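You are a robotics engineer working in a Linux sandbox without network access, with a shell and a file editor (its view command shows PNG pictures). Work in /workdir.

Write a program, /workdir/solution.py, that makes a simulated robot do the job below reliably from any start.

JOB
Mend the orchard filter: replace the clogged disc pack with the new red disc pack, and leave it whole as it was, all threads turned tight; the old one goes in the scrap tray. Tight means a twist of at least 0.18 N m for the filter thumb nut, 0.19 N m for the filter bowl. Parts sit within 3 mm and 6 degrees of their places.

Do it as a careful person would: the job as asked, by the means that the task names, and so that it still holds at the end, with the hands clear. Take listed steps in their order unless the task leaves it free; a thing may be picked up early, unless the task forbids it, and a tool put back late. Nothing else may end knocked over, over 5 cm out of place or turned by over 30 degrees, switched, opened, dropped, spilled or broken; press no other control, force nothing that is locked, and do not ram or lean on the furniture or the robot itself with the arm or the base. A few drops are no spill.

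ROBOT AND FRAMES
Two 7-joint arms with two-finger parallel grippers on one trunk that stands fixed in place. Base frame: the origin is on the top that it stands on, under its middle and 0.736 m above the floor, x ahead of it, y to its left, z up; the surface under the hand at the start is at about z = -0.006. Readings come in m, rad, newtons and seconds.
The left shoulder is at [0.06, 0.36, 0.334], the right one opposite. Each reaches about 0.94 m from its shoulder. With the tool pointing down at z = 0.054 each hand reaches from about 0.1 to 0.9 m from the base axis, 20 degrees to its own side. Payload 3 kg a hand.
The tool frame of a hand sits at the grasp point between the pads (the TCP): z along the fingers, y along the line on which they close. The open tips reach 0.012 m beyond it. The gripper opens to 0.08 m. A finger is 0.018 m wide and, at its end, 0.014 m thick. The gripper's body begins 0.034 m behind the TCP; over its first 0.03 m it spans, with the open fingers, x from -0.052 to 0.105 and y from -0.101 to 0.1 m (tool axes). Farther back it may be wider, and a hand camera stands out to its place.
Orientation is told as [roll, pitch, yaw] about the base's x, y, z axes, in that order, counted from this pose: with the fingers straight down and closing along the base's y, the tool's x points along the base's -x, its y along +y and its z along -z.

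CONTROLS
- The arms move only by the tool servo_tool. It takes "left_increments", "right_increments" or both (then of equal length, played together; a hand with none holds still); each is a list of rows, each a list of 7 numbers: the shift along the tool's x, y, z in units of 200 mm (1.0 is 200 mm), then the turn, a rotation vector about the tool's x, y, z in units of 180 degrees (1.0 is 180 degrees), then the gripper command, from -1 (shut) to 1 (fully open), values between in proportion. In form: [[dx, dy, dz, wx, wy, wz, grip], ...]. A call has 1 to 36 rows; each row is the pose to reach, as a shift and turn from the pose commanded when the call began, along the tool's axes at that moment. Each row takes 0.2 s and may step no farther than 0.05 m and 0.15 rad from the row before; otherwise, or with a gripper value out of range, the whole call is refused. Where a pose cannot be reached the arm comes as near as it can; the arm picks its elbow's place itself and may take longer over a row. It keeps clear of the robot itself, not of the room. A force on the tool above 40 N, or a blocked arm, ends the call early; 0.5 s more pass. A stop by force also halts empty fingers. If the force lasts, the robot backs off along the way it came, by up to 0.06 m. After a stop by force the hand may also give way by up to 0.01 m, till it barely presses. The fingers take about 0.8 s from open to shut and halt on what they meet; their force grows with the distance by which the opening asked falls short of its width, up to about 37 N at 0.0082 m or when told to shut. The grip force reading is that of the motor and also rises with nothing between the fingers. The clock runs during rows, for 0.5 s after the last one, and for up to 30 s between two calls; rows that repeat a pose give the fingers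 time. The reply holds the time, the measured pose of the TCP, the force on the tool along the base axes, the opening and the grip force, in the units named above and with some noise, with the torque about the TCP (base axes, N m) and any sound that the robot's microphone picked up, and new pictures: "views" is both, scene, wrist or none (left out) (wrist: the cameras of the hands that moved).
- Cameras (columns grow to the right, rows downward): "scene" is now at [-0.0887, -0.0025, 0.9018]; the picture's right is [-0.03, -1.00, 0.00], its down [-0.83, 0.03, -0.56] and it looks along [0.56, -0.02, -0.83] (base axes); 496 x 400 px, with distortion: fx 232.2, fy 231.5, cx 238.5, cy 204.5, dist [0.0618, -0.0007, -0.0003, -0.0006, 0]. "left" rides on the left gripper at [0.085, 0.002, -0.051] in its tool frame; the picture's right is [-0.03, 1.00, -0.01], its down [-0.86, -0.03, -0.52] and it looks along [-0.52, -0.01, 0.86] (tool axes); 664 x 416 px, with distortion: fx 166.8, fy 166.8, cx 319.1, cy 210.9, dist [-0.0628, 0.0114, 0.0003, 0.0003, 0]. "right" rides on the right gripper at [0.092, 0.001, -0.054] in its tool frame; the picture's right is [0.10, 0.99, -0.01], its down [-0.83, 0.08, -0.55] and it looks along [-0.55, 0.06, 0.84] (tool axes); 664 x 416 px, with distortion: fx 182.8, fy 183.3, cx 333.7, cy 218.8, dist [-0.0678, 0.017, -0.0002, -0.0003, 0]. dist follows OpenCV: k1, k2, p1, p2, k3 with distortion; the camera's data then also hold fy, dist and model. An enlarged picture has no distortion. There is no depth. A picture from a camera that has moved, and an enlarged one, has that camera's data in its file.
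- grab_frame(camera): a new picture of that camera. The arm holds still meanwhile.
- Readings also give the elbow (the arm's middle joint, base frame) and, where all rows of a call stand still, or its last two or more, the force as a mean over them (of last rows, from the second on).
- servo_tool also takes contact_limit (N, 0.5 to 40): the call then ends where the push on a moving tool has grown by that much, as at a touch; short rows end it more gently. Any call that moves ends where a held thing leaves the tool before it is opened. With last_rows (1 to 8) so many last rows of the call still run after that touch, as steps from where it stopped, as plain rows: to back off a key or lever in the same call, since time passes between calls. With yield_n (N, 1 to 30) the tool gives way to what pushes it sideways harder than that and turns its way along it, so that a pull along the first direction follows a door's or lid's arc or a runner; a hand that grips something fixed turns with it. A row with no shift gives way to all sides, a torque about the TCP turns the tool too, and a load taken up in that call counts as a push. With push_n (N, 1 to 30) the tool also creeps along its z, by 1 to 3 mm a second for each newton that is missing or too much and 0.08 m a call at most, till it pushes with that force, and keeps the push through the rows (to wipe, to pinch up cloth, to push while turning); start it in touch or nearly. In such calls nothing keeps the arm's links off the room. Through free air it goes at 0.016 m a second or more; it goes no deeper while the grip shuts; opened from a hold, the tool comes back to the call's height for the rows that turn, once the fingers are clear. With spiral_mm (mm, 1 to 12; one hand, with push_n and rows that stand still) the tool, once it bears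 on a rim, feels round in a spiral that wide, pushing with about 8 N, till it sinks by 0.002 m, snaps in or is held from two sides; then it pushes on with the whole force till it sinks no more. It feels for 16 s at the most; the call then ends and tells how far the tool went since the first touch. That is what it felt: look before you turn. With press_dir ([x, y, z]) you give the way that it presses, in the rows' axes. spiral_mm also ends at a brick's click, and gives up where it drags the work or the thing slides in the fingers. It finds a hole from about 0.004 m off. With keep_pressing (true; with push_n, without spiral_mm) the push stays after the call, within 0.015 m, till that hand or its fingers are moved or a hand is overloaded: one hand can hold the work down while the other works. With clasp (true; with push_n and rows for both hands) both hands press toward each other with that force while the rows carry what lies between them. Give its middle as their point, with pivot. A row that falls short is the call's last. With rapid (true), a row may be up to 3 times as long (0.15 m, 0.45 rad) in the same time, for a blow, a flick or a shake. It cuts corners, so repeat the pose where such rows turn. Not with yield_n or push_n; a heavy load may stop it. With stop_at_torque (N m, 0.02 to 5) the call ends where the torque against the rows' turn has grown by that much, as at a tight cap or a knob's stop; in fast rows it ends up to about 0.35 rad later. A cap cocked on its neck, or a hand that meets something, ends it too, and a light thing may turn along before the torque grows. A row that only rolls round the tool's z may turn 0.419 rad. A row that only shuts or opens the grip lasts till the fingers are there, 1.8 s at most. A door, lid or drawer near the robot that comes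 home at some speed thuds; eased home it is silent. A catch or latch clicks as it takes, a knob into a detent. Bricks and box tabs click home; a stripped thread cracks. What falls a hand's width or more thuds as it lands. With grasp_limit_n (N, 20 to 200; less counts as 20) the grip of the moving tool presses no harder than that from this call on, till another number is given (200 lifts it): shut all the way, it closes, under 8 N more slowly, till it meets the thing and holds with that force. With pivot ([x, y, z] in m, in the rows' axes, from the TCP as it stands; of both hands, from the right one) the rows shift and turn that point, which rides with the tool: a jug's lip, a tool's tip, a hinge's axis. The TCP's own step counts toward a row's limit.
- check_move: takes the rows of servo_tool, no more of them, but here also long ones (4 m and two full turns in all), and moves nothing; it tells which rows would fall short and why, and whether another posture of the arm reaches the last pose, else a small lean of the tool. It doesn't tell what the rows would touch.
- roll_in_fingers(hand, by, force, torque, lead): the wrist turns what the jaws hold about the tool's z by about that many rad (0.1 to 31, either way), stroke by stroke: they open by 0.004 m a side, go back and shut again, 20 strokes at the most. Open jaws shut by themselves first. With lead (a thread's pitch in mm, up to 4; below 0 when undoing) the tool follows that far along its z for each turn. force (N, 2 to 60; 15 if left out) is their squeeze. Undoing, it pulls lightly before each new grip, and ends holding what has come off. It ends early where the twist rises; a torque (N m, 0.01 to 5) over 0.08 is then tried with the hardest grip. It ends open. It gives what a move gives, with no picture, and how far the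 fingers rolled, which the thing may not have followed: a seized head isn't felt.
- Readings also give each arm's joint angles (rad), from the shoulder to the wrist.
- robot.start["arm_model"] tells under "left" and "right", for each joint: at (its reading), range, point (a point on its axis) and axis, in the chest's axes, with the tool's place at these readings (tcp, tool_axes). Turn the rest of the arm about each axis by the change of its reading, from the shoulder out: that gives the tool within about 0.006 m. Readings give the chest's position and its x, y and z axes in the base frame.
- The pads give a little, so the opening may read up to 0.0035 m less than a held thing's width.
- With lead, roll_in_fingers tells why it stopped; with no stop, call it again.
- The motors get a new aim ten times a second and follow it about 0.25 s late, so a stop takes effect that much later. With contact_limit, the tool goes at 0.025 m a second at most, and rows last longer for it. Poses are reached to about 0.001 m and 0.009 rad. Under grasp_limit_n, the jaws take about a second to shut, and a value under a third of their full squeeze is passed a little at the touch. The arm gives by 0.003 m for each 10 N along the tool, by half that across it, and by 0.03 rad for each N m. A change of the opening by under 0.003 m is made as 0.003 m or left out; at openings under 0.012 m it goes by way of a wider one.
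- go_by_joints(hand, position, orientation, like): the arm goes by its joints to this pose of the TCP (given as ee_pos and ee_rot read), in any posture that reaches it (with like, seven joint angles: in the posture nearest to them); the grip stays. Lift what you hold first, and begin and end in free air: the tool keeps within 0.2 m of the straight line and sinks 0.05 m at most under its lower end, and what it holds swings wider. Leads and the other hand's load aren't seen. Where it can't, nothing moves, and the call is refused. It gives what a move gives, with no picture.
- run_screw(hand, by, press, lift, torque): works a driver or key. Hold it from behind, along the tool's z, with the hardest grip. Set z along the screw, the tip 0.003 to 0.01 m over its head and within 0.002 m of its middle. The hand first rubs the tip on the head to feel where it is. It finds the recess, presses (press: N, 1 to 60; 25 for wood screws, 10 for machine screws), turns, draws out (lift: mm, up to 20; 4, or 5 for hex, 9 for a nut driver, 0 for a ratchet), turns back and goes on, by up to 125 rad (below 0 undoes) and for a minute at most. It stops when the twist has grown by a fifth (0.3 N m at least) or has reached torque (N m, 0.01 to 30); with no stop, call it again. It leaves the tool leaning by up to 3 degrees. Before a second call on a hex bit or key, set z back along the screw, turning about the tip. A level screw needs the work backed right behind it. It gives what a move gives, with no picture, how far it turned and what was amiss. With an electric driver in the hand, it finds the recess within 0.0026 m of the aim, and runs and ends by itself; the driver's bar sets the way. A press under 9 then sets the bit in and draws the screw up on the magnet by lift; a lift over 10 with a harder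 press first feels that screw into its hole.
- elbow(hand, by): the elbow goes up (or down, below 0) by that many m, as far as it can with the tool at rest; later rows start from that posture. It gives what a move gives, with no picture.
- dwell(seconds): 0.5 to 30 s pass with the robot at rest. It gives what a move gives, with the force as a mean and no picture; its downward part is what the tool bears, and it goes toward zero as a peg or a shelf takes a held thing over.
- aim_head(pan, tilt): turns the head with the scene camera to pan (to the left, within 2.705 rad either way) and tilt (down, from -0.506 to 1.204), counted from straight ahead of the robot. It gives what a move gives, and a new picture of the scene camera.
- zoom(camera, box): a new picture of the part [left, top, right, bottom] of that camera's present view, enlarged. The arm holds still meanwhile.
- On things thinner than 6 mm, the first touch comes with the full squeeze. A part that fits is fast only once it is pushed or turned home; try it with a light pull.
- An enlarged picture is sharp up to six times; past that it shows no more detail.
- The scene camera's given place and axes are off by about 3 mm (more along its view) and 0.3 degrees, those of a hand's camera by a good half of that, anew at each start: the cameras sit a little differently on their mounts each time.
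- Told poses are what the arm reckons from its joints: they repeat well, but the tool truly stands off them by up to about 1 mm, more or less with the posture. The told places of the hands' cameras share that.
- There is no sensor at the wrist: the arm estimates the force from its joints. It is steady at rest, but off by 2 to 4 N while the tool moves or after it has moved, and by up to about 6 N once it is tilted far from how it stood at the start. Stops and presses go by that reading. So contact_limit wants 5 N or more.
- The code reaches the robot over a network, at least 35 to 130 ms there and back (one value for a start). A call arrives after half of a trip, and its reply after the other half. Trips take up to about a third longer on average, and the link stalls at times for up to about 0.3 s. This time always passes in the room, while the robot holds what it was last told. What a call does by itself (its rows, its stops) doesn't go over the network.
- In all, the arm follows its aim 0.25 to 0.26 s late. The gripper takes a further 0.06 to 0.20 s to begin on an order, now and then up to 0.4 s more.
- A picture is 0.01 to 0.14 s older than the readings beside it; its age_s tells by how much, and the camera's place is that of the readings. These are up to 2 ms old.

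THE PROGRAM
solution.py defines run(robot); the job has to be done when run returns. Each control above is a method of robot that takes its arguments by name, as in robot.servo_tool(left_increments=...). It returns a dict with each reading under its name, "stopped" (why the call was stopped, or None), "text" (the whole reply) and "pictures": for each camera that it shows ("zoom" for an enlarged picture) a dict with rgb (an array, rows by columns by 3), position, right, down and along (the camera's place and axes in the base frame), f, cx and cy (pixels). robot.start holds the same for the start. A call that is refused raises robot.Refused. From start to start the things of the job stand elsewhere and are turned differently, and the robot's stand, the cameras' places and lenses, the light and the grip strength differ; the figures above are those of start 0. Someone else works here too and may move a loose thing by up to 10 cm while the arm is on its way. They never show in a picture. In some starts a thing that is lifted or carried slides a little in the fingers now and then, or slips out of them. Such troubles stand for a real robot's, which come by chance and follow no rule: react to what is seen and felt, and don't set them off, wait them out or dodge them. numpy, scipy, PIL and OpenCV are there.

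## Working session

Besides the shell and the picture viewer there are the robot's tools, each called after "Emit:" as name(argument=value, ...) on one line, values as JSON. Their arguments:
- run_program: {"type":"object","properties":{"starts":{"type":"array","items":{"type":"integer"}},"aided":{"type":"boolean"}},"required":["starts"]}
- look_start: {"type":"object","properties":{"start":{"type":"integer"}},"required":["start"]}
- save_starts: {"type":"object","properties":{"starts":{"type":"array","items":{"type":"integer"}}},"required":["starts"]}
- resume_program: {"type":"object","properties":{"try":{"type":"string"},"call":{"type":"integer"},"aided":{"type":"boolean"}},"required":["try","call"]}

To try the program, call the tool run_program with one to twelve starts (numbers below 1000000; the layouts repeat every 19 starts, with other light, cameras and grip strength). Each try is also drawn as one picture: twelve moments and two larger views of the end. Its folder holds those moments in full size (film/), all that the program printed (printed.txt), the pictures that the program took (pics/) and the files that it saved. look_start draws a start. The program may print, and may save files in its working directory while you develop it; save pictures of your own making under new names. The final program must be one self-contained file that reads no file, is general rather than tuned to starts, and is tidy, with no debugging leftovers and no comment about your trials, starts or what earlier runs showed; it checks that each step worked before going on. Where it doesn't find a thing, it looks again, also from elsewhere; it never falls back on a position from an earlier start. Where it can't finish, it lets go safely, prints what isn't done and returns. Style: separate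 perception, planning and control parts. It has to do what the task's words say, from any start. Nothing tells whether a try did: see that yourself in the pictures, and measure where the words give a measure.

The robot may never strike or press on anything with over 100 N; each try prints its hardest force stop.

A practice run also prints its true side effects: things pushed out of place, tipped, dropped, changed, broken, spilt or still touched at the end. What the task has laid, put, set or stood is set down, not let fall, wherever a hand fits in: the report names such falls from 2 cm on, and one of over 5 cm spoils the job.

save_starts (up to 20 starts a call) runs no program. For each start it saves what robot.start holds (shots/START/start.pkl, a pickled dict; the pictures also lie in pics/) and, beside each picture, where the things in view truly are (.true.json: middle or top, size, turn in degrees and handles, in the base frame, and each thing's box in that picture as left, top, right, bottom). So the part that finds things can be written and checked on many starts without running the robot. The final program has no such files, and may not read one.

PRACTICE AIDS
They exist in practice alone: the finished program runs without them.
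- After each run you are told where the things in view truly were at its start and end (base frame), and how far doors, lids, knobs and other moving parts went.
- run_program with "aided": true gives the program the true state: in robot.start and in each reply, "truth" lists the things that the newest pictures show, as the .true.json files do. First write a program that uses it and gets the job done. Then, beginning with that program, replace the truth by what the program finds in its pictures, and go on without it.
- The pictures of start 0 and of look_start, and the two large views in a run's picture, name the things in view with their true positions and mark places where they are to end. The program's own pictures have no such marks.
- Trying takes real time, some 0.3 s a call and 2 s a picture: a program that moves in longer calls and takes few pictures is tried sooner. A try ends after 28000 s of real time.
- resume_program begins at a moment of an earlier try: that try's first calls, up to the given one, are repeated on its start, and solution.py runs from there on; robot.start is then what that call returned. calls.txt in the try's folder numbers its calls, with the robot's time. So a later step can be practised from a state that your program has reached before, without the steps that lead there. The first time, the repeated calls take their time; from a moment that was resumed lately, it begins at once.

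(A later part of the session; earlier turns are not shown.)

View /workdir/my/scenes0.png

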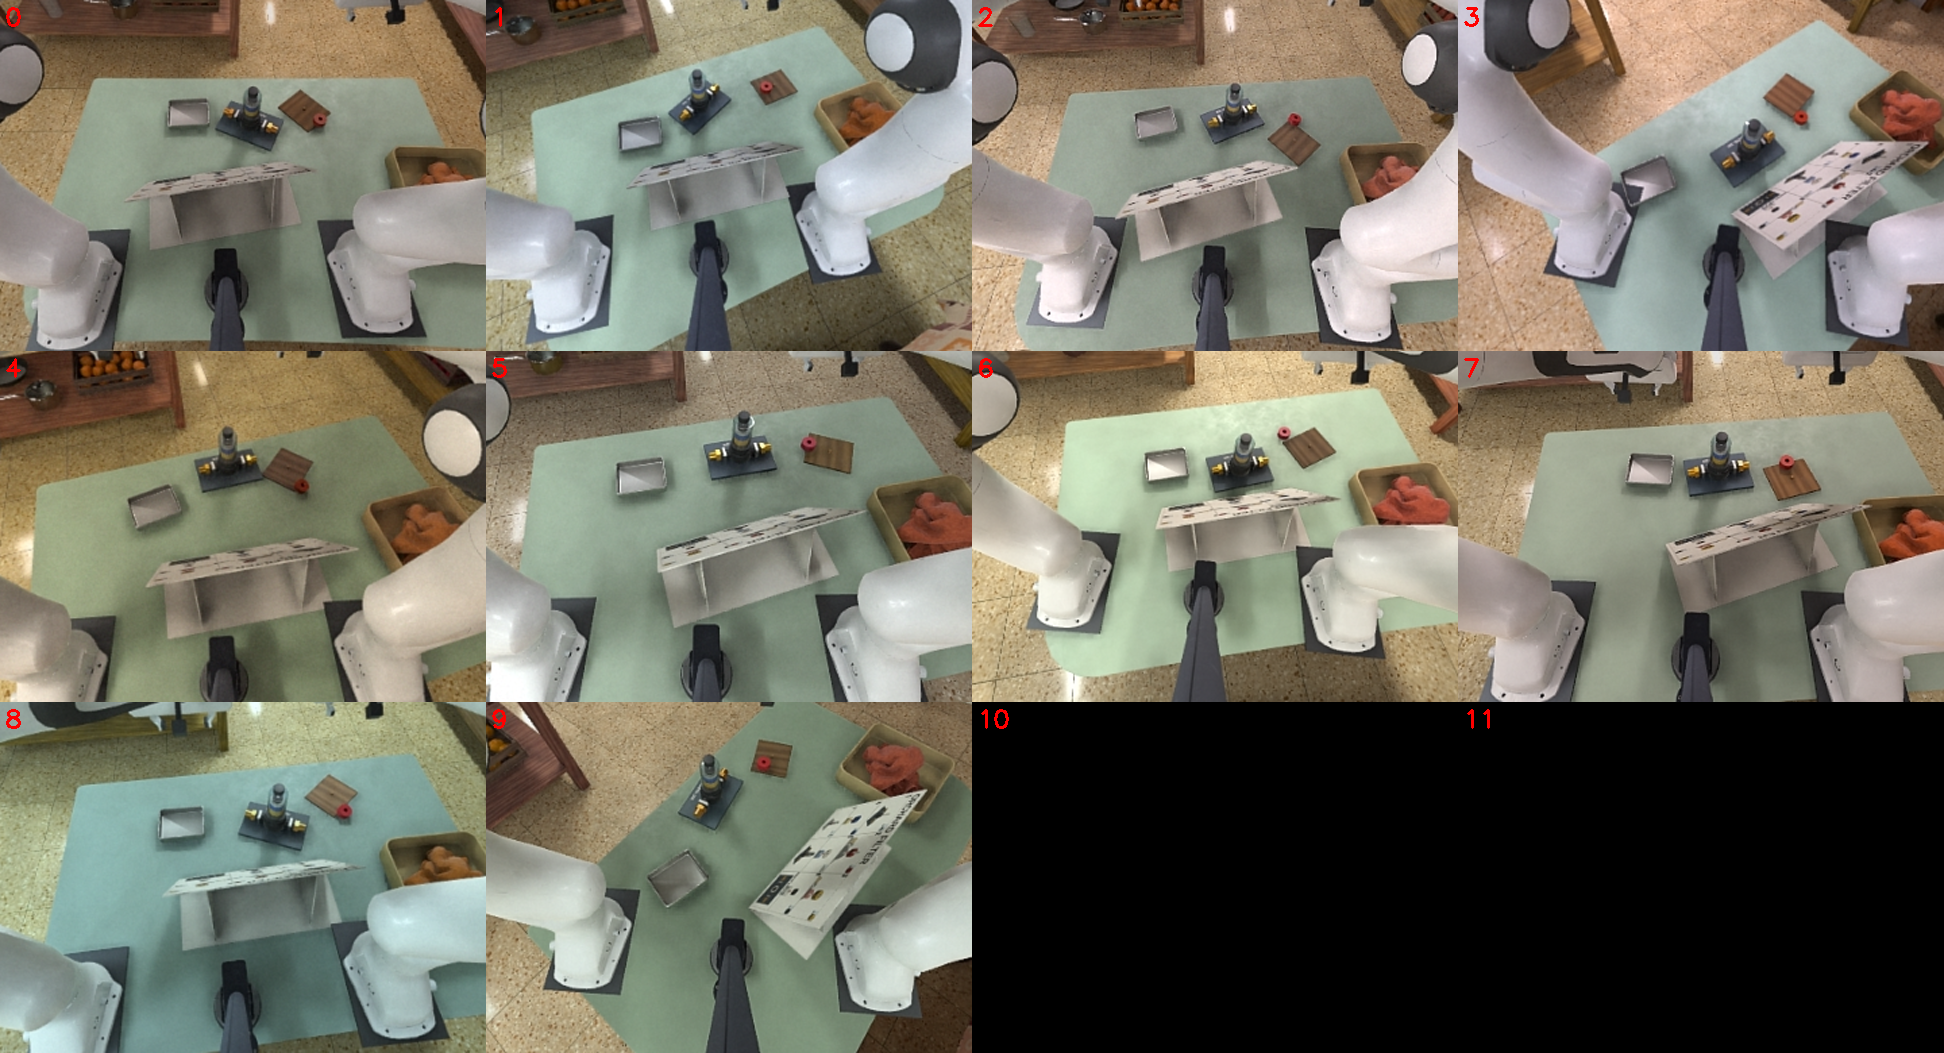

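View /workdir/my/scenes1.png

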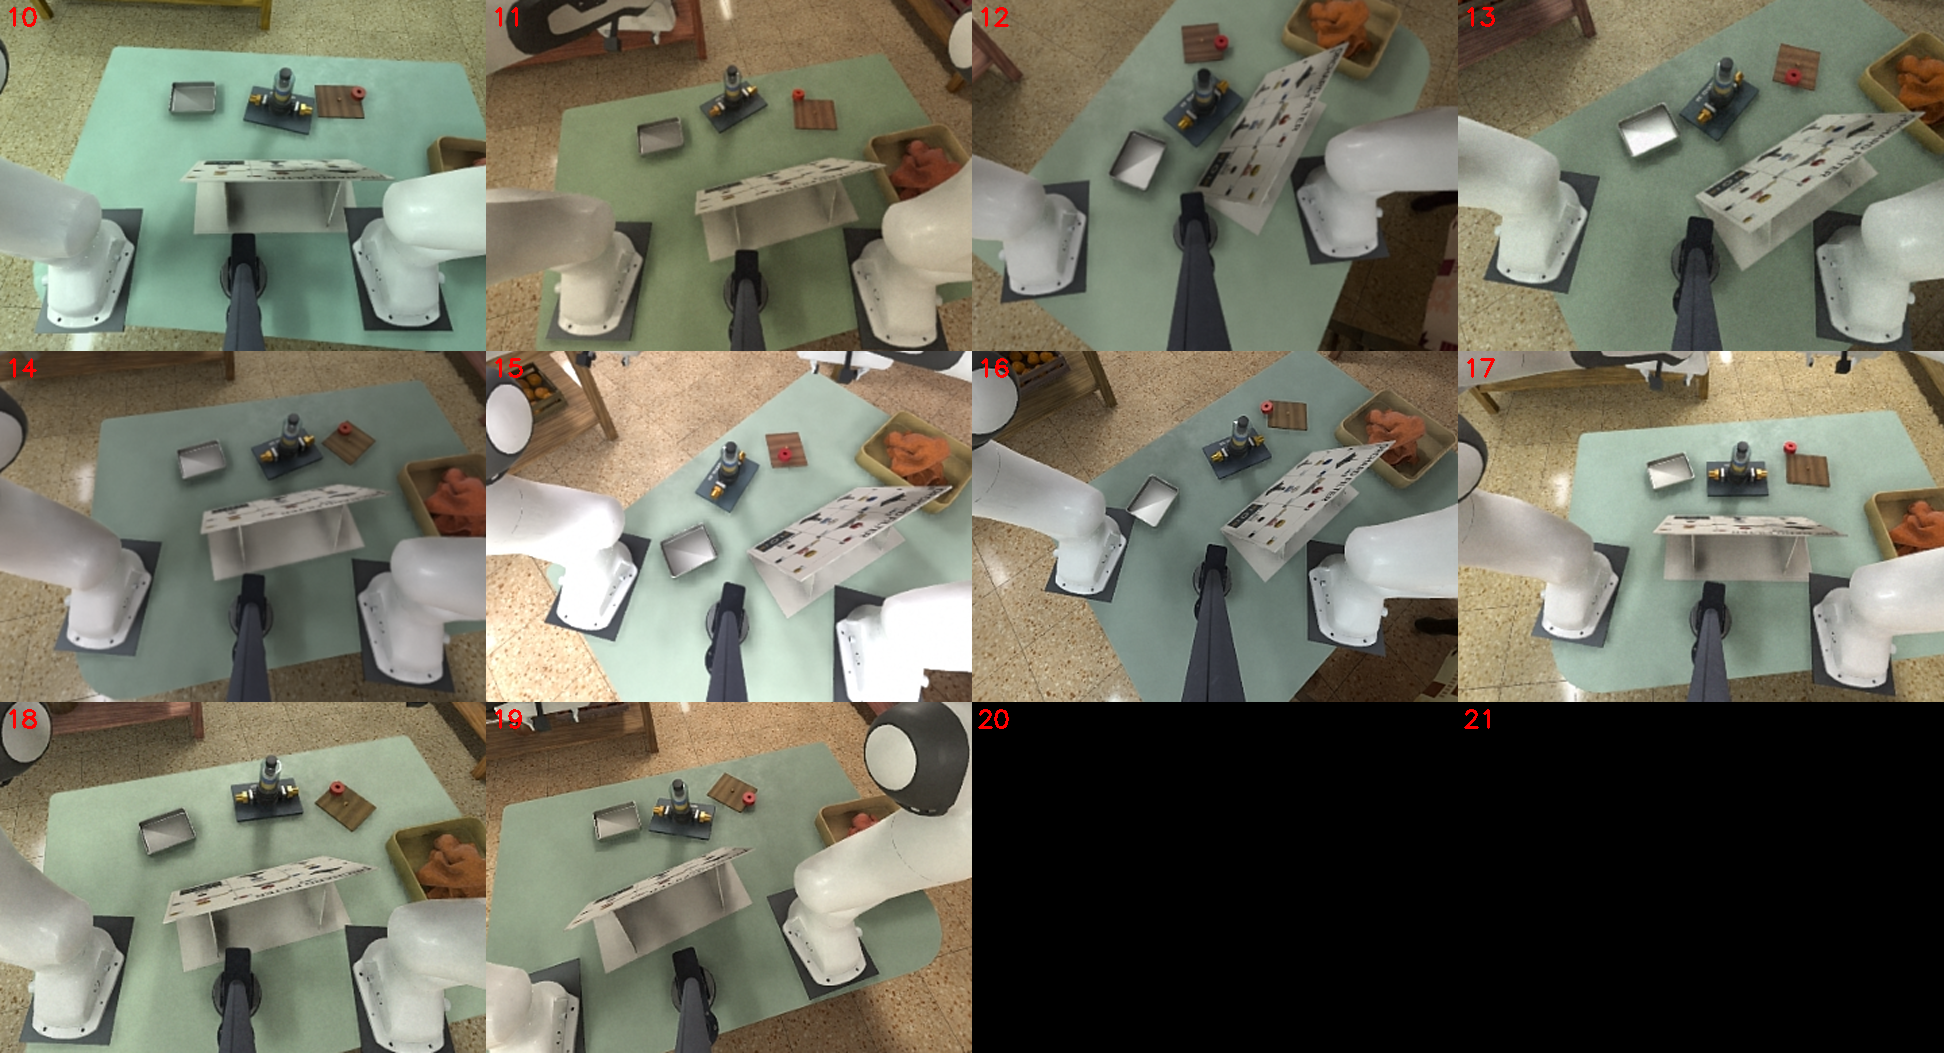

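```bash
cd /workdir && mkdir -p dev && cat > dev/base.py <<'EOF'
import numpy as np, cv2, pickle, time
from scipy.spatial.transform import Rotation as Rot
DOWN = np.diag([-1.0, 1.0, -1.0])
def rpy_to_R(rpy): return Rot.from_euler('xyz', rpy).as_matrix() @ DOWN
def R_to_rpy(R): return Rot.from_matrix(R @ DOWN).as_euler('xyz')
class Arm:
    def __init__(s, robot, side):
        s.r = robot; s.side = side; s.last = robot.start; s.sync()
        w = s.last[side+'_grip_width']
        s.g = 1.0 if w > 0.078 else (-1.0 if s.last[side+'_gripper_force']>5 else w/0.04-1)
    def get(s, k): return np.array(s.last[s.side+'_'+k])
    def sync(s):
        s.p = s.get('ee_pos'); s.R = rpy_to_R(s.get('ee_rot'))
    def show(s, tag=''):
        L=s.last
        print(f"[{L['clock']:.1f}] {tag} pos", s.get('ee_pos'), 'rot', s.get('ee_rot'), 'F', s.get('wrist_force'), 'T', s.get('torque'), 'w', s.get('grip_width'), 'gf', s.get('gripper_force'), 'stop', L['stopped'])
    def move(s, p=None, R=None, g=None, step=0.04, ang=0.14, hold=0, **kw):
        p = s.p if p is None else np.array(p, float); R = s.R if R is None else R
        if g is not None: s.g = g
        while True:
            d = s.R.T @ (p - s.p); w = Rot.from_matrix(s.R.T @ R).as_rotvec()
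            n = max(1, int(np.ceil(max(np.linalg.norm(d)/step, np.linalg.norm(w)/ang))))
            m = min(n, 36-hold)
            rows = [[*(d*k/n/0.2), *(w*k/n/np.pi), s.g] for k in range(1, m+1)]
            rows += [rows[-1]]*hold
            s.last = s.r.servo_tool(**{s.side+'_increments': [[float(v) for v in r] for r in rows]}, **kw)
            if s.last['stopped']:
                s.sync(); return s.last
            s.p = s.p + s.R @ d*m/n; s.R = s.R @ Rot.from_rotvec(w*m/n).as_matrix()
            if m == n: return s.last
def save(name, pic):
    cv2.imwrite(name+'.png', pic['rgb'][:, :, ::-1])
EOF
cat dev/base.py - > solution.py <<'EOF'
def run(robot):
    print(robot.start.get('truth'))
    z = robot.zoom(camera='scene', box=[215,170,295,235]); print(z['text']); print({k:(v if k!='rgb' else v.shape) for k,v in z['pictures']['zoom'].items()}); print(z.keys())
    z = robot.zoom(camera='scene', box=[260,170,340,235])
    a = Arm(robot, 'right')
    a.move([0.50,-0.08,0.36], rpy_to_R([0,1.1,0.0]), views='both'); a.show()
    print(a.last['text'])
    for box in ([100,0,560,290],[150,0,340,120],[300,0,490,120],[150,90,340,210],[300,90,490,210]):
        z = robot.zoom(camera='right', box=box); print({k:(v if k!='rgb' else v.shape) for k,v in z['pictures']['zoom'].items()})
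    a.move([0.483,-0.097,0.30], rpy_to_R([0,0,0.0]), views='both'); a.show()
    a.move([0.483,-0.097,0.22], rpy_to_R([0,0,1.2]), views='both'); a.show()
    a.move([0.483,-0.20,0.22], rpy_to_R([0,0,1.57]), views='both'); a.show()
    robot.zoom(camera='right', box=[233,160,433,330])
    a.move([0.5,-0.3,0.10], rpy_to_R([0,0,1.57]), views='both'); a.show()
    robot.zoom(camera='right', box=[200,100,466,300])
EOF
```

```text
(no output)
```

Emit:
run_program(starts=[0], aided=true)

```text
start 0: the program ran to its end; ended at 10 s after 14 calls; force stops 0; side effects: none; picture: runs/002_start0/film.png
truly, at the start (base frame, m): filter head middle [0.483, -0.097, 0.073], turned 63.0 degrees; red disc pack middle [0.483, -0.333, 0.013], turned 76.0 degrees; yellow disc pack middle [0.483, -0.097, 0.095], turned 63.0 degrees; blue disc pack middle [0.483, -0.097, 0.117], turned 63.0 degrees; filter collar middle [0.483, -0.097, 0.133], turned 63.0 degrees; filter thumb nut middle [0.483, -0.097, 0.149], turned 52.0 degrees; filter bowl middle [0.483, -0.097, 0.12], turned 63.0 degrees; clogged disc pack middle [0.483, -0.097, 0.073], turned 63.0 degrees; filter scrap top [0.532, 0.11, -0.002], turned 92.0 degrees; filter spares board middle [0.538, -0.293, 0.003], turned 39.0 degrees
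truly, at the end (base frame, m): filter head middle [0.483, -0.097, 0.073], turned 63.0 degrees; red disc pack middle [0.483, -0.333, 0.013], turned 76.0 degrees; yellow disc pack middle [0.483, -0.097, 0.095], turned 63.0 degrees; blue disc pack middle [0.483, -0.097, 0.117], turned 63.0 degrees; filter collar middle [0.483, -0.097, 0.133], turned 63.0 degrees; filter thumb nut middle [0.483, -0.097, 0.149], turned 52.0 degrees; filter bowl middle [0.483, -0.097, 0.12], turned 63.0 degrees; clogged disc pack middle [0.483, -0.097, 0.073], turned 63.0 degrees; filter scrap top [0.532, 0.11, -0.002], turned 92.0 degrees; filter spares board middle [0.538, -0.293, 0.003], turned 39.0 degrees; orchard filter leaflet middle [0.222, 0.004, 0.127], turned 97.0 degrees; scrap tray middle [0.532, 0.11, 0.009], turned 92.0 degrees; orange t-shirt middle [0.201, -0.621, 0.03], its own corners (two of the hem, then the upper outer ends) [[0.271, -0.623, 0.002], [0.213, -0.622, 0.002], [0.174, -0.524, 0.001], [0.254, -0.712, 0.001]], the middle of its top edge [0.097, -0.603, 0.002], 22% lying open; small wash basket middle [0.208, -0.626, 0.027], turned 86.0 degrees
 0.02, -0.01]
left_grip_width: 0.0801
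left_gripper_force: 0.0
left_joint angles: [0.237, 0.19, 0.096, 1.55, -0.019, 1.401, 0.333]
left_elbow: [0.1948, 0.3189, 0.629]
right_ee_pos: [0.4999, -0.0804, 0.3608]
right_ee_rot: [-0.007, 1.1, 0.0]
right_wrist_force: [0.6, -3.0, -1.7]
right_torque: [0.08, 0.23, -0.3]
right_grip_width: 0.0801
right_gripper_force: 0.1
right_joint angles: [0.232, 0.597, 0.216, 1.272, 0.394, 2.272, 0.569]
right_elbow: [0.2931, -0.2868, 0.55]
right joints allow a turn about the tool's z of: [1.571, -5.236]
chest position: [-0.0, 0.0002, 0.3339]
chest axes: [[1.0, 0.0001, 0.0], [-0.0001, 1.0, 0.0], [0.0, 0.0, 1.0]]
head pan, tilt: [-0.035, 0.97]
{'position': array([ 0.5066, -0.0783,  0.4673]), 'right': array([-0.0431,  0.9945,  0.0956]), 'down': array([ 0.8663,  0.0848, -0.4923]), 'along': array([-0.4977,  0.0617, -0.8652]), 'f': 245.0, 'cx': 336.8, 'cy': 312.6, 'age_s': 0.044, 'rgb': (415, 664, 3)}
{'position': array([ 0.5067, -0.0783,  0.4671]), 'right': array([-0.0425,  0.9945,  0.0962]), 'down': array([ 0.866 ,  0.0846, -0.4928]), 'along': array([-0.4982,  0.0624, -0.8648]), 'f': 569.2, 'cx': 627.5, 'cy': 727.7, 'age_s': 0.047, 'rgb': (415, 664, 3)}
{'position': array([ 0.5066, -0.0784,  0.4667]), 'right': array([-0.0417,  0.9945,  0.0965]), 'down': array([ 0.8658,  0.0842, -0.4932]), 'along': array([-0.4987,  0.063 , -0.8646]), 'f': 570.1, 'cx': 126.9, 'cy': 728.9, 'age_s': 0.041, 'rgb': (415, 664, 3)}
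{'position': array([ 0.5065, -0.0784,  0.4662]), 'right': array([-0.0412,  0.9944,  0.0966]), 'down': array([ 0.8655,  0.0839, -0.4937]), 'along': array([-0.4992,  0.0633, -0.8642]), 'f': 589.5, 'cx': 638.3, 'cy': 443.1, 'age_s': 0.044, 'rgb': (415, 664, 3)}
{'position': array([ 0.5065, -0.0785,  0.4663]), 'right': array([-0.0408,  0.9944,  0.0969]), 'down': array([ 0.8656,  0.0837, -0.4936]), 'along': array([-0.499 ,  0.0638, -0.8643]), 'f': 592.1, 'cx': 118.3, 'cy': 443.2, 'age_s': 0.023, 'rgb': (415, 664, 3)}
[4.8]  pos [ 0.4833 -0.0973  0.3001] rot [-0.002  0.     0.004] F [-0.8 -1.6  0.9] T [ 0.22 -0.15 -0.11] w 0.0801 gf 0.0 stop None
[7.2]  pos [ 0.4823 -0.0966  0.2201] rot [4.000e-03 1.000e-03 1.204e+00] F [ 0.3 -4.   0.1] T [ 0.36 -0.14 -0.08] w 0.0801 gf 0.0 stop None
[8.4]  pos [ 0.4823 -0.2001  0.2202] rot [ 0.    -0.005  1.569] F [-0.8 -3.   0.5] T [ 0.31 -0.17 -0.15] w 0.0801 gf 0.0 stop None
[9.8]  pos [ 0.4995 -0.3     0.0999] rot [ 0.    -0.002  1.569] F [-0.3 -2.7  1.7] T [ 0.29 -0.18 -0.05] w 0.0801 gf 0.0 stop None
```

```bash
cd /workdir && ls -R runs/ | head -80; cat runs/002_start0/calls.txt | cut -c1-200; head -c 3500 runs/002_start0/printed.txt | tail -c 1700
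```

```text
runs/:
002_start0

runs/002_start0:
calls.txt
film
film.png
pics
printed.txt
solution.py

runs/002_start0/film:
00_0s.png
01_2s.png
02_2s.png
03_5s.png
04_5s.png
05_7s.png
06_7s.png
07_8s.png
08_8s.png
09_10s.png
10_10s.png
11_10s.png

runs/002_start0/pics:
000_left.json
000_left.png
000_right.json
000_right.png
000_scene.json
000_scene.png
001_zoom.json
001_zoom.png
002_zoom.json
002_zoom.png
003_right.json
003_right.png
003_scene.json
003_scene.png
004_zoom.json
004_zoom.png
005_zoom.json
005_zoom.png
006_zoom.json
006_zoom.png
007_zoom.json
007_zoom.png
008_zoom.json
008_zoom.png
009_right.json
009_right.png
009_scene.json
009_scene.png
010_right.json
010_right.png
010_scene.json
010_scene.png
011_right.json
011_right.png
011_scene.json
011_scene.png
012_zoom.json
012_zoom.png
013_right.json
013_right.png
013_scene.json
013_scene.png
014_zoom.json
014_zoom.png
1 0.1 s zoom
2 0.1 s zoom
3 2.3 s servo_tool
4 2.4 s zoom
5 2.4 s zoom
6 2.5 s zoom
7 2.6 s zoom
8 2.6 s zoom
9 4.8 s servo_tool
10 7.2 s servo_tool
11 8.4 s servo_tool
12 8.4 s zoom
13 9.8 s servo_tool
14 9.9 s zoom
truth', 'pictures'])
[2.3]  pos [ 0.4999 -0.0804  0.3608] rot [-0.007  1.1    0.   ] F [ 0.6 -3.  -1.7] T [ 0.08  0.23 -0.3 ] w 0.0801 gf 0.1 stop None
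clock: 2.3
left_ee_pos: [0.6489, 0.1631, 0.4386]
left_ee_rot: [0.0, 0.0, 0.0]
left_wrist_force: [-0.1, 0.1, 0.1]
left_torque: [0.05, 0.02, -0.01]
left_grip_width: 0.0801
left_gripper_force: 0.0
left_joint angles: [0.237, 0.19, 0.096, 1.55, -0.019, 1.401, 0.333]
left_elbow: [0.1948, 0.3189, 0.629]
right_ee_pos: [0.4999, -0.0804, 0.3608]
right_ee_rot: [-0.007, 1.1, 0.0]
right_wrist_force: [0.6, -3.0, -1.7]
right_torque: [0.08, 0.23, -0.3]
right_grip_width: 0.0801
right_gripper_force: 0.1
right_joint angles: [0.232, 0.597, 0.216, 1.272, 0.394, 2.272, 0.569]
right_elbow: [0.2931, -0.2868, 0.55]
right joints allow a turn about the tool's z of: [1.571, -5.236]
chest position: [-0.0, 0.0002, 0.3339]
chest axes: [[1.0, 0.0001, 0.0], [-0.0001, 1.0, 0.0], [0.0, 0.0, 1.0]]
head pan, tilt: [-0.035, 0.97]
{'position': array([ 0.5066, -0.0783,  0.4673]), 'right': array([-0.0431,  0.9945,  0.0956]), 'down': array([ 0.8663,  0.0848, -0.4923]), 'along': array([-0.4977,  0.0617, -0.8652]), 'f': 245.0, 'cx': 336.8, 'cy': 312.6, 'age_s': 0.044, 'rgb': (415, 664, 3)}
{'position': array([ 0.5067, -0.0783,  0.4671]), 'right': array([-0.0425,  0.9945,  0.0962]), 'down': array([ 0.866 ,  0.0846, -0.4928]), 'along': array([-0.4982,  0.0624, -0.8648]), 'f': 569.2, 'cx': 627.5, 'cy': 727.7, 'age_s': 0.047, 'rgb': (415, 664, 3)}
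{'position': array([ 0.5066, -0.0784,  0.4667]), 'right': array([-0.0417,  0.9945,  0.0965]), 'down': array([ 0.8658,  0.0842, -0.4932]), 'along': array([-0.4987,  0.063 , -0.8646]), 'f': 570.1, 'cx': 126.9, 'cy': 728.9, 'age_
```

View /workdir/runs/002_start0/film.png

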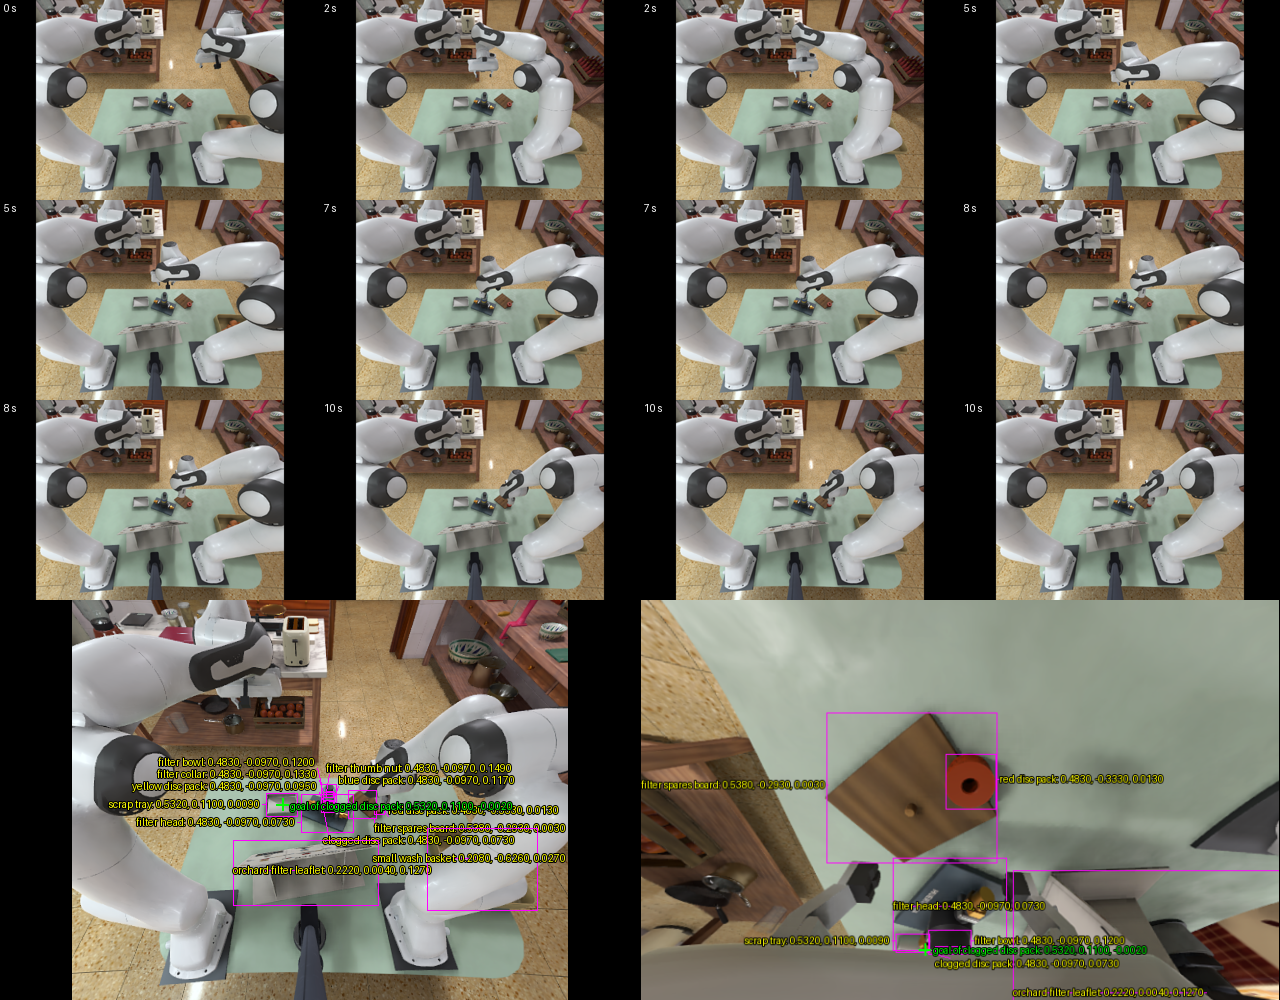

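```bash
cd /workdir && cat > dev/mont.py <<'EOF'
import sys,cv2,numpy as np
def mont(out,files,cols=3,w=None):
    ims=[cv2.imread(f) if isinstance(f,str) else f for f in files]
    if w: ims=[cv2.resize(i,(w,int(i.shape[0]*w/i.shape[1])),interpolation=cv2.INTER_AREA) for i in ims]
    H=max(i.shape[0] for i in ims);W=max(i.shape[1] for i in ims)
    rows=(len(ims)+cols-1)//cols
    M=np.zeros((rows*H,cols*W,3),np.uint8)
    for k,i in enumerate(ims):
        M[k//cols*H:k//cols*H+i.shape[0],k%cols*W:k%cols*W+i.shape[1]]=i
        if isinstance(files[k],str): cv2.putText(M,files[k].replace('runs/','').replace('pics/','').replace('.png',''),(k%cols*W+3,k//cols*H+12),0,0.42,(0,255,255),1)
    cv2.imwrite(out,M)
if __name__=='__main__':
    mont(sys.argv[1],sys.argv[4:],int(sys.argv[2]),int(sys.argv[3]))
EOF
P=runs/002_start0/pics; python3 dev/mont.py my/a.png 2 0 $P/005_zoom.png $P/006_zoom.png $P/007_zoom.png $P/008_zoom.png;  python3 dev/mont.py my/b.png 3 0 $P/001_zoom.png $P/002_zoom.png $P/010_right.png $P/011_right.png $P/012_zoom.png $P/014_zoom.png
```

```text
(no output)
```

View /workdir/my/a.png

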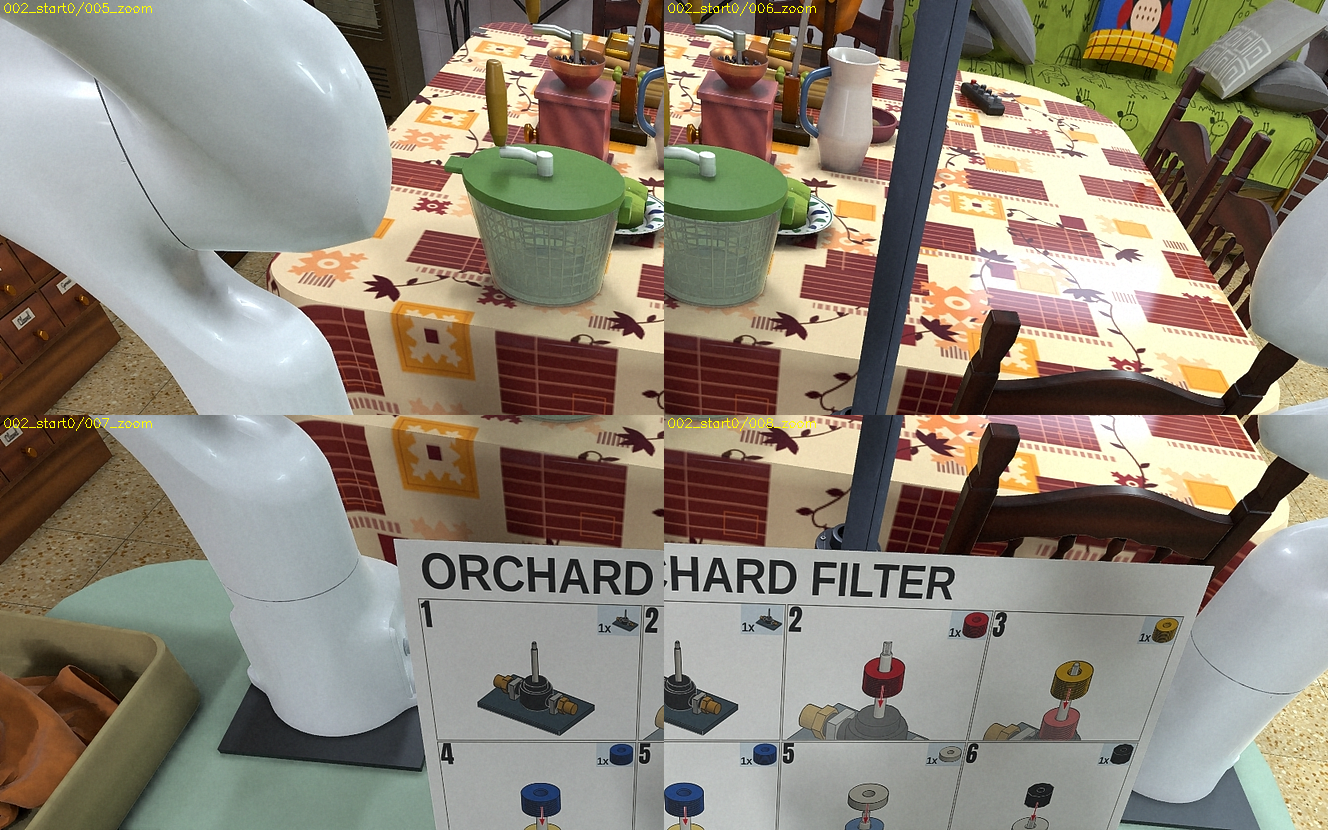

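View /workdir/my/b.png

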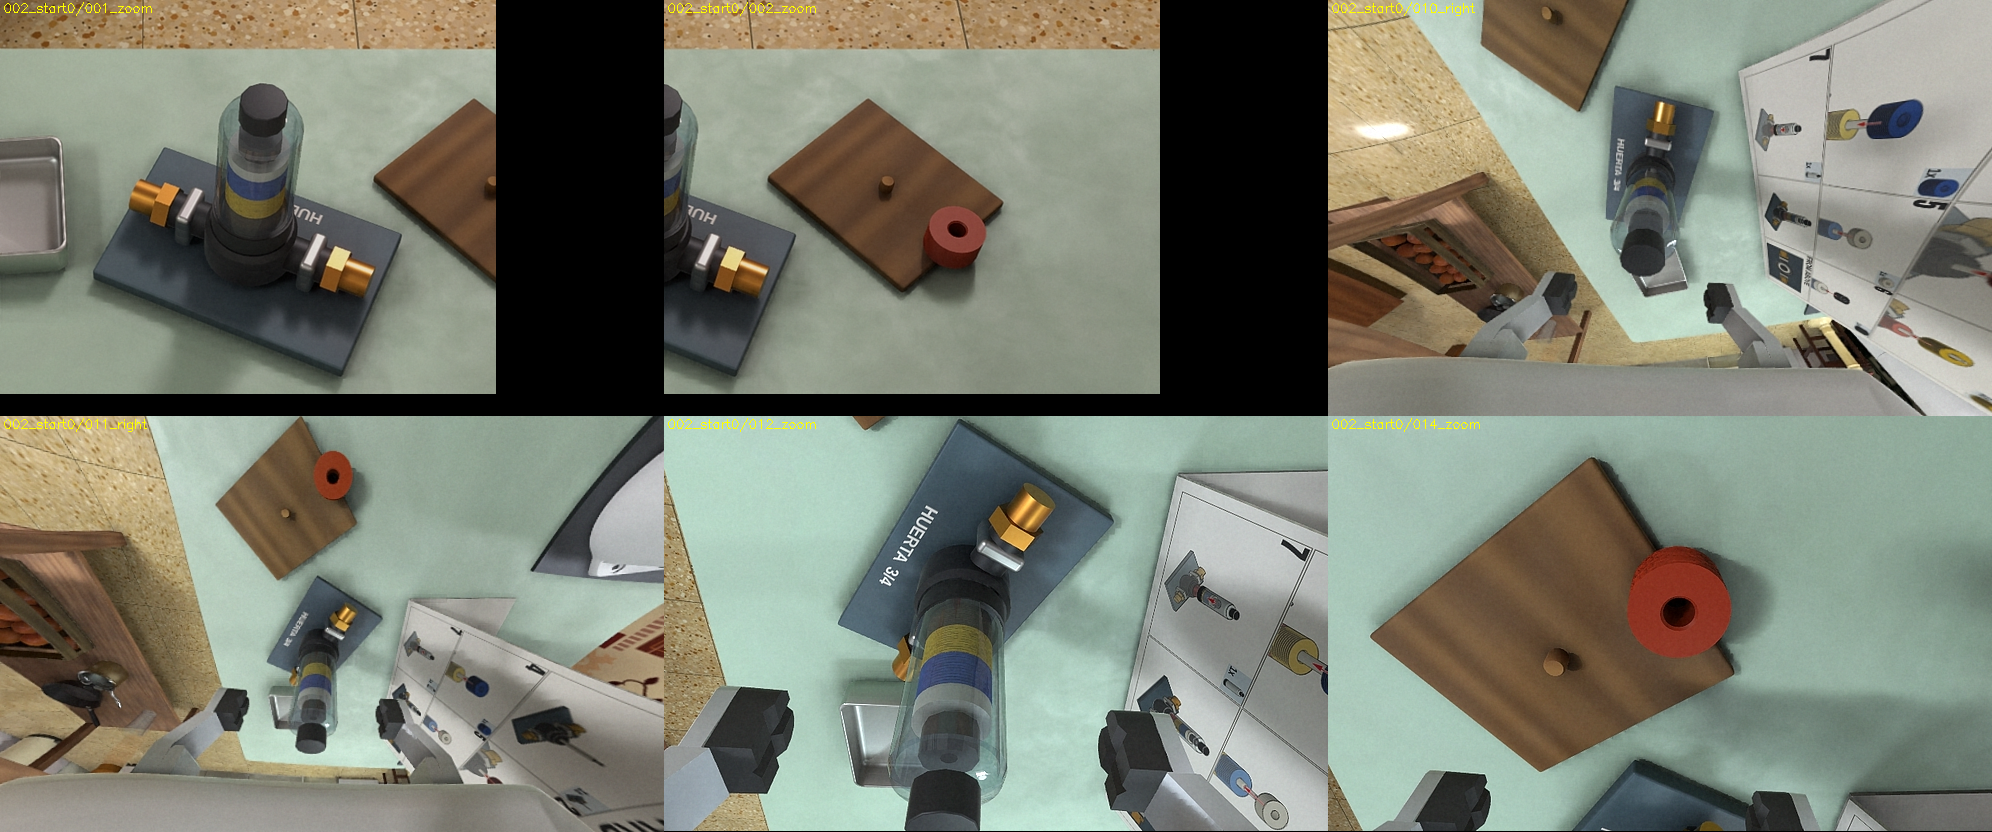

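```bash
cd /workdir && cat >> dev/base.py <<'EOF'
def project(pic, P):
    P = np.atleast_2d(P) - pic['position']
    z = P @ pic['along']; x = P @ pic['right'] / z; y = P @ pic['down'] / z
    if pic.get('dist') is not None:
        k1,k2,p1,p2,k3 = pic['dist']; r2 = x*x+y*y; g = 1+r2*(k1+r2*(k2+r2*k3))
        x, y = x*g+2*p1*x*y+p2*(r2+2*x*x), y*g+p1*(r2+2*y*y)+2*p2*x*y
    return np.stack([pic['cx']+pic['f']*x, pic['cy']+pic.get('fy',pic['f'])*y], -1)
def zoom_at(robot, cam, pic, P, half):
    u, v = project(pic, P)[0]; H, W = pic['rgb'].shape[:2]
    hv = half*H/W
    u = np.clip(u, half, W-half); v = np.clip(v, hv, H-hv)
    return robot.zoom(camera=cam, box=[int(u-half), int(v-hv), int(u+half), int(v+hv)])
def truth(rep, name):
    t = rep['truth']; t = t['things'] if isinstance(t, dict) else t
    for o in t:
        if o['name'] == name: return o
EOF
cat dev/base.py - > solution.py <<'EOF'
def run(robot):
    l = Arm(robot,'left'); l.move([0.35,0.6,0.45]); l.show()
    a = Arm(robot, 'right')
    sc = robot.aim_head(pan=0.0, tilt=0.6)['pictures']['scene']
    P = np.array([0.45,0.0,0.45])
    v = P+[0,0,0.04]-sc['position']; v/=np.linalg.norm(v)
    y=-v; z=np.array([v[2],0,-v[0]]); z/=np.linalg.norm(z); x=np.cross(y,z)
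    R=np.stack([x,y,z],1)
    a.move(P,R,hold=3); a.show()
    zoom_at(robot,'scene',sc,P+R@[0.025,0,-0.05],42)
    zoom_at(robot,'scene',sc,P+R@[0.025,0,-0.1],90)
    a.move(g=0.05,hold=4); a.show()
    robot.zoom(camera='right',box=[240,220,430,340])
    R2=R@Rot.from_rotvec([0,0,np.pi/2]).as_matrix()
    a.move(P,R2,hold=3); a.show()
    zoom_at(robot,'scene',sc,P+R2@[0.0,0,-0.05],42)
    R3=R2@Rot.from_rotvec([0,1.0,0]).as_matrix()
    a.move(P,R3,hold=3); a.show()
    zoom_at(robot,'scene',sc,P+R3@[0.0,0,-0.05],42)
    a.move(P,R2,hold=3,g=1)
    a.move([0.50,-0.02,0.25], rpy_to_R([0,1.1,0.0]), views='wrist'); a.show()
    pic=a.last['pictures']['right']
    zoom_at(robot,'right',pic,[0.26,0.0,0.11],170)
    for Q in ([0.3,-0.12,0.05],[0.29,0.0,0.05],[0.27,0.13,0.05],[0.25,0.13,0.12],[0.25,-0.12,0.2],[0.23,0.0,0.2]):
        zoom_at(robot,'right',pic,Q,55)
EOF
```

```text
(no output)
```

Emit:
run_program(starts=[0], aided=true)

```text
start 0: the program ran to its end; ended at 22 s after 20 calls; force stops 0; side effects: none; picture: runs/003_start0/film.png
truly, at the start (base frame, m): filter head middle [0.483, -0.097, 0.073], turned 63.0 degrees; red disc pack middle [0.483, -0.333, 0.013], turned 76.0 degrees; yellow disc pack middle [0.483, -0.097, 0.095], turned 63.0 degrees; blue disc pack middle [0.483, -0.097, 0.117], turned 63.0 degrees; filter collar middle [0.483, -0.097, 0.133], turned 63.0 degrees; filter thumb nut middle [0.483, -0.097, 0.149], turned 52.0 degrees; filter bowl middle [0.483, -0.097, 0.12], turned 63.0 degrees; clogged disc pack middle [0.483, -0.097, 0.073], turned 63.0 degrees; filter scrap top [0.532, 0.11, -0.002], turned 92.0 degrees; filter spares board middle [0.538, -0.293, 0.003], turned 39.0 degrees
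truly, at the end (base frame, m): filter head middle [0.483, -0.097, 0.073], turned 63.0 degrees; red disc pack middle [0.483, -0.333, 0.013], turned 76.0 degrees; yellow disc pack middle [0.483, -0.097, 0.095], turned 63.0 degrees; blue disc pack middle [0.483, -0.097, 0.117], turned 63.0 degrees; filter collar middle [0.483, -0.097, 0.133], turned 63.0 degrees; filter thumb nut middle [0.483, -0.097, 0.149], turned 52.0 degrees; filter bowl middle [0.483, -0.097, 0.12], turned 63.0 degrees; clogged disc pack middle [0.483, -0.097, 0.073], turned 63.0 degrees; filter scrap top [0.532, 0.11, -0.002], turned 92.0 degrees; scrap tray middle [0.532, 0.11, 0.009], turned 92.0 degrees; orchard filter leaflet middle [0.222, 0.004, 0.127], turned 97.0 degrees; filter spares board middle [0.538, -0.293, 0.003], turned 39.0 degrees
[3.4]  pos [0.3496 0.6004 0.4502] rot [-0.003 -0.002 -0.002] F [ 1.  -1.6  0.3] T [ 0.07  0.22 -0.09] w 0.0801 gf 0.0 stop None
[8.4]  pos [4.498e-01 1.000e-04 4.502e-01] rot [0.707 0.    1.573] F [ 0.9 -2.5  0. ] T [ 0.26 -0.04 -0.12] w 0.0801 gf 0.0 stop None
[10.5]  pos [4.498e-01 1.000e-04 4.502e-01] rot [0.705 0.    1.573] F [ 0.7 -2.6  0.1] T [ 0.26 -0.06 -0.14] w 0.042 gf 0.2 stop None
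[14.2]  pos [4.503e-01 1.000e-04 4.502e-01] rot [-0.002  0.702  0.   ] F [ 1.4 -3.6 -0.5] T [ 0.28  0.19 -0.24] w 0.042 gf 0.2 stop None
[17.0]  pos [4.502e-01 3.000e-04 4.506e-01] rot [3.121 1.442 3.122] F [-0.1 -3.3 -1.9] T [-0.15  0.21 -0.47] w 0.042 gf 0.0 stop None
[21.6]  pos [ 0.5002 -0.0203  0.2506] rot [0.011 1.103 0.012] F [-0.3 -3.3  0.5] T [ 0.15  0.01 -0.4 ] w 0.0801 gf 0.1 stop None
```

```bash
cd /workdir && P=runs/003_start0/pics; ls $P/*zoom.png; python3 dev/mont.py my/a.png 3 0 $(ls $P/*zoom.png | head -6); python3 dev/mont.py my/b.png 3 500 $(ls $P/*zoom.png | tail -6)
```

```text
runs/003_start0/pics/004_zoom.png
runs/003_start0/pics/005_zoom.png
runs/003_start0/pics/008_zoom.png
runs/003_start0/pics/010_zoom.png
runs/003_start0/pics/013_zoom.png
runs/003_start0/pics/016_zoom.png
runs/003_start0/pics/017_zoom.png
runs/003_start0/pics/018_zoom.png
runs/003_start0/pics/019_zoom.png
runs/003_start0/pics/020_zoom.png
runs/003_start0/pics/021_zoom.png
runs/003_start0/pics/022_zoom.png
```

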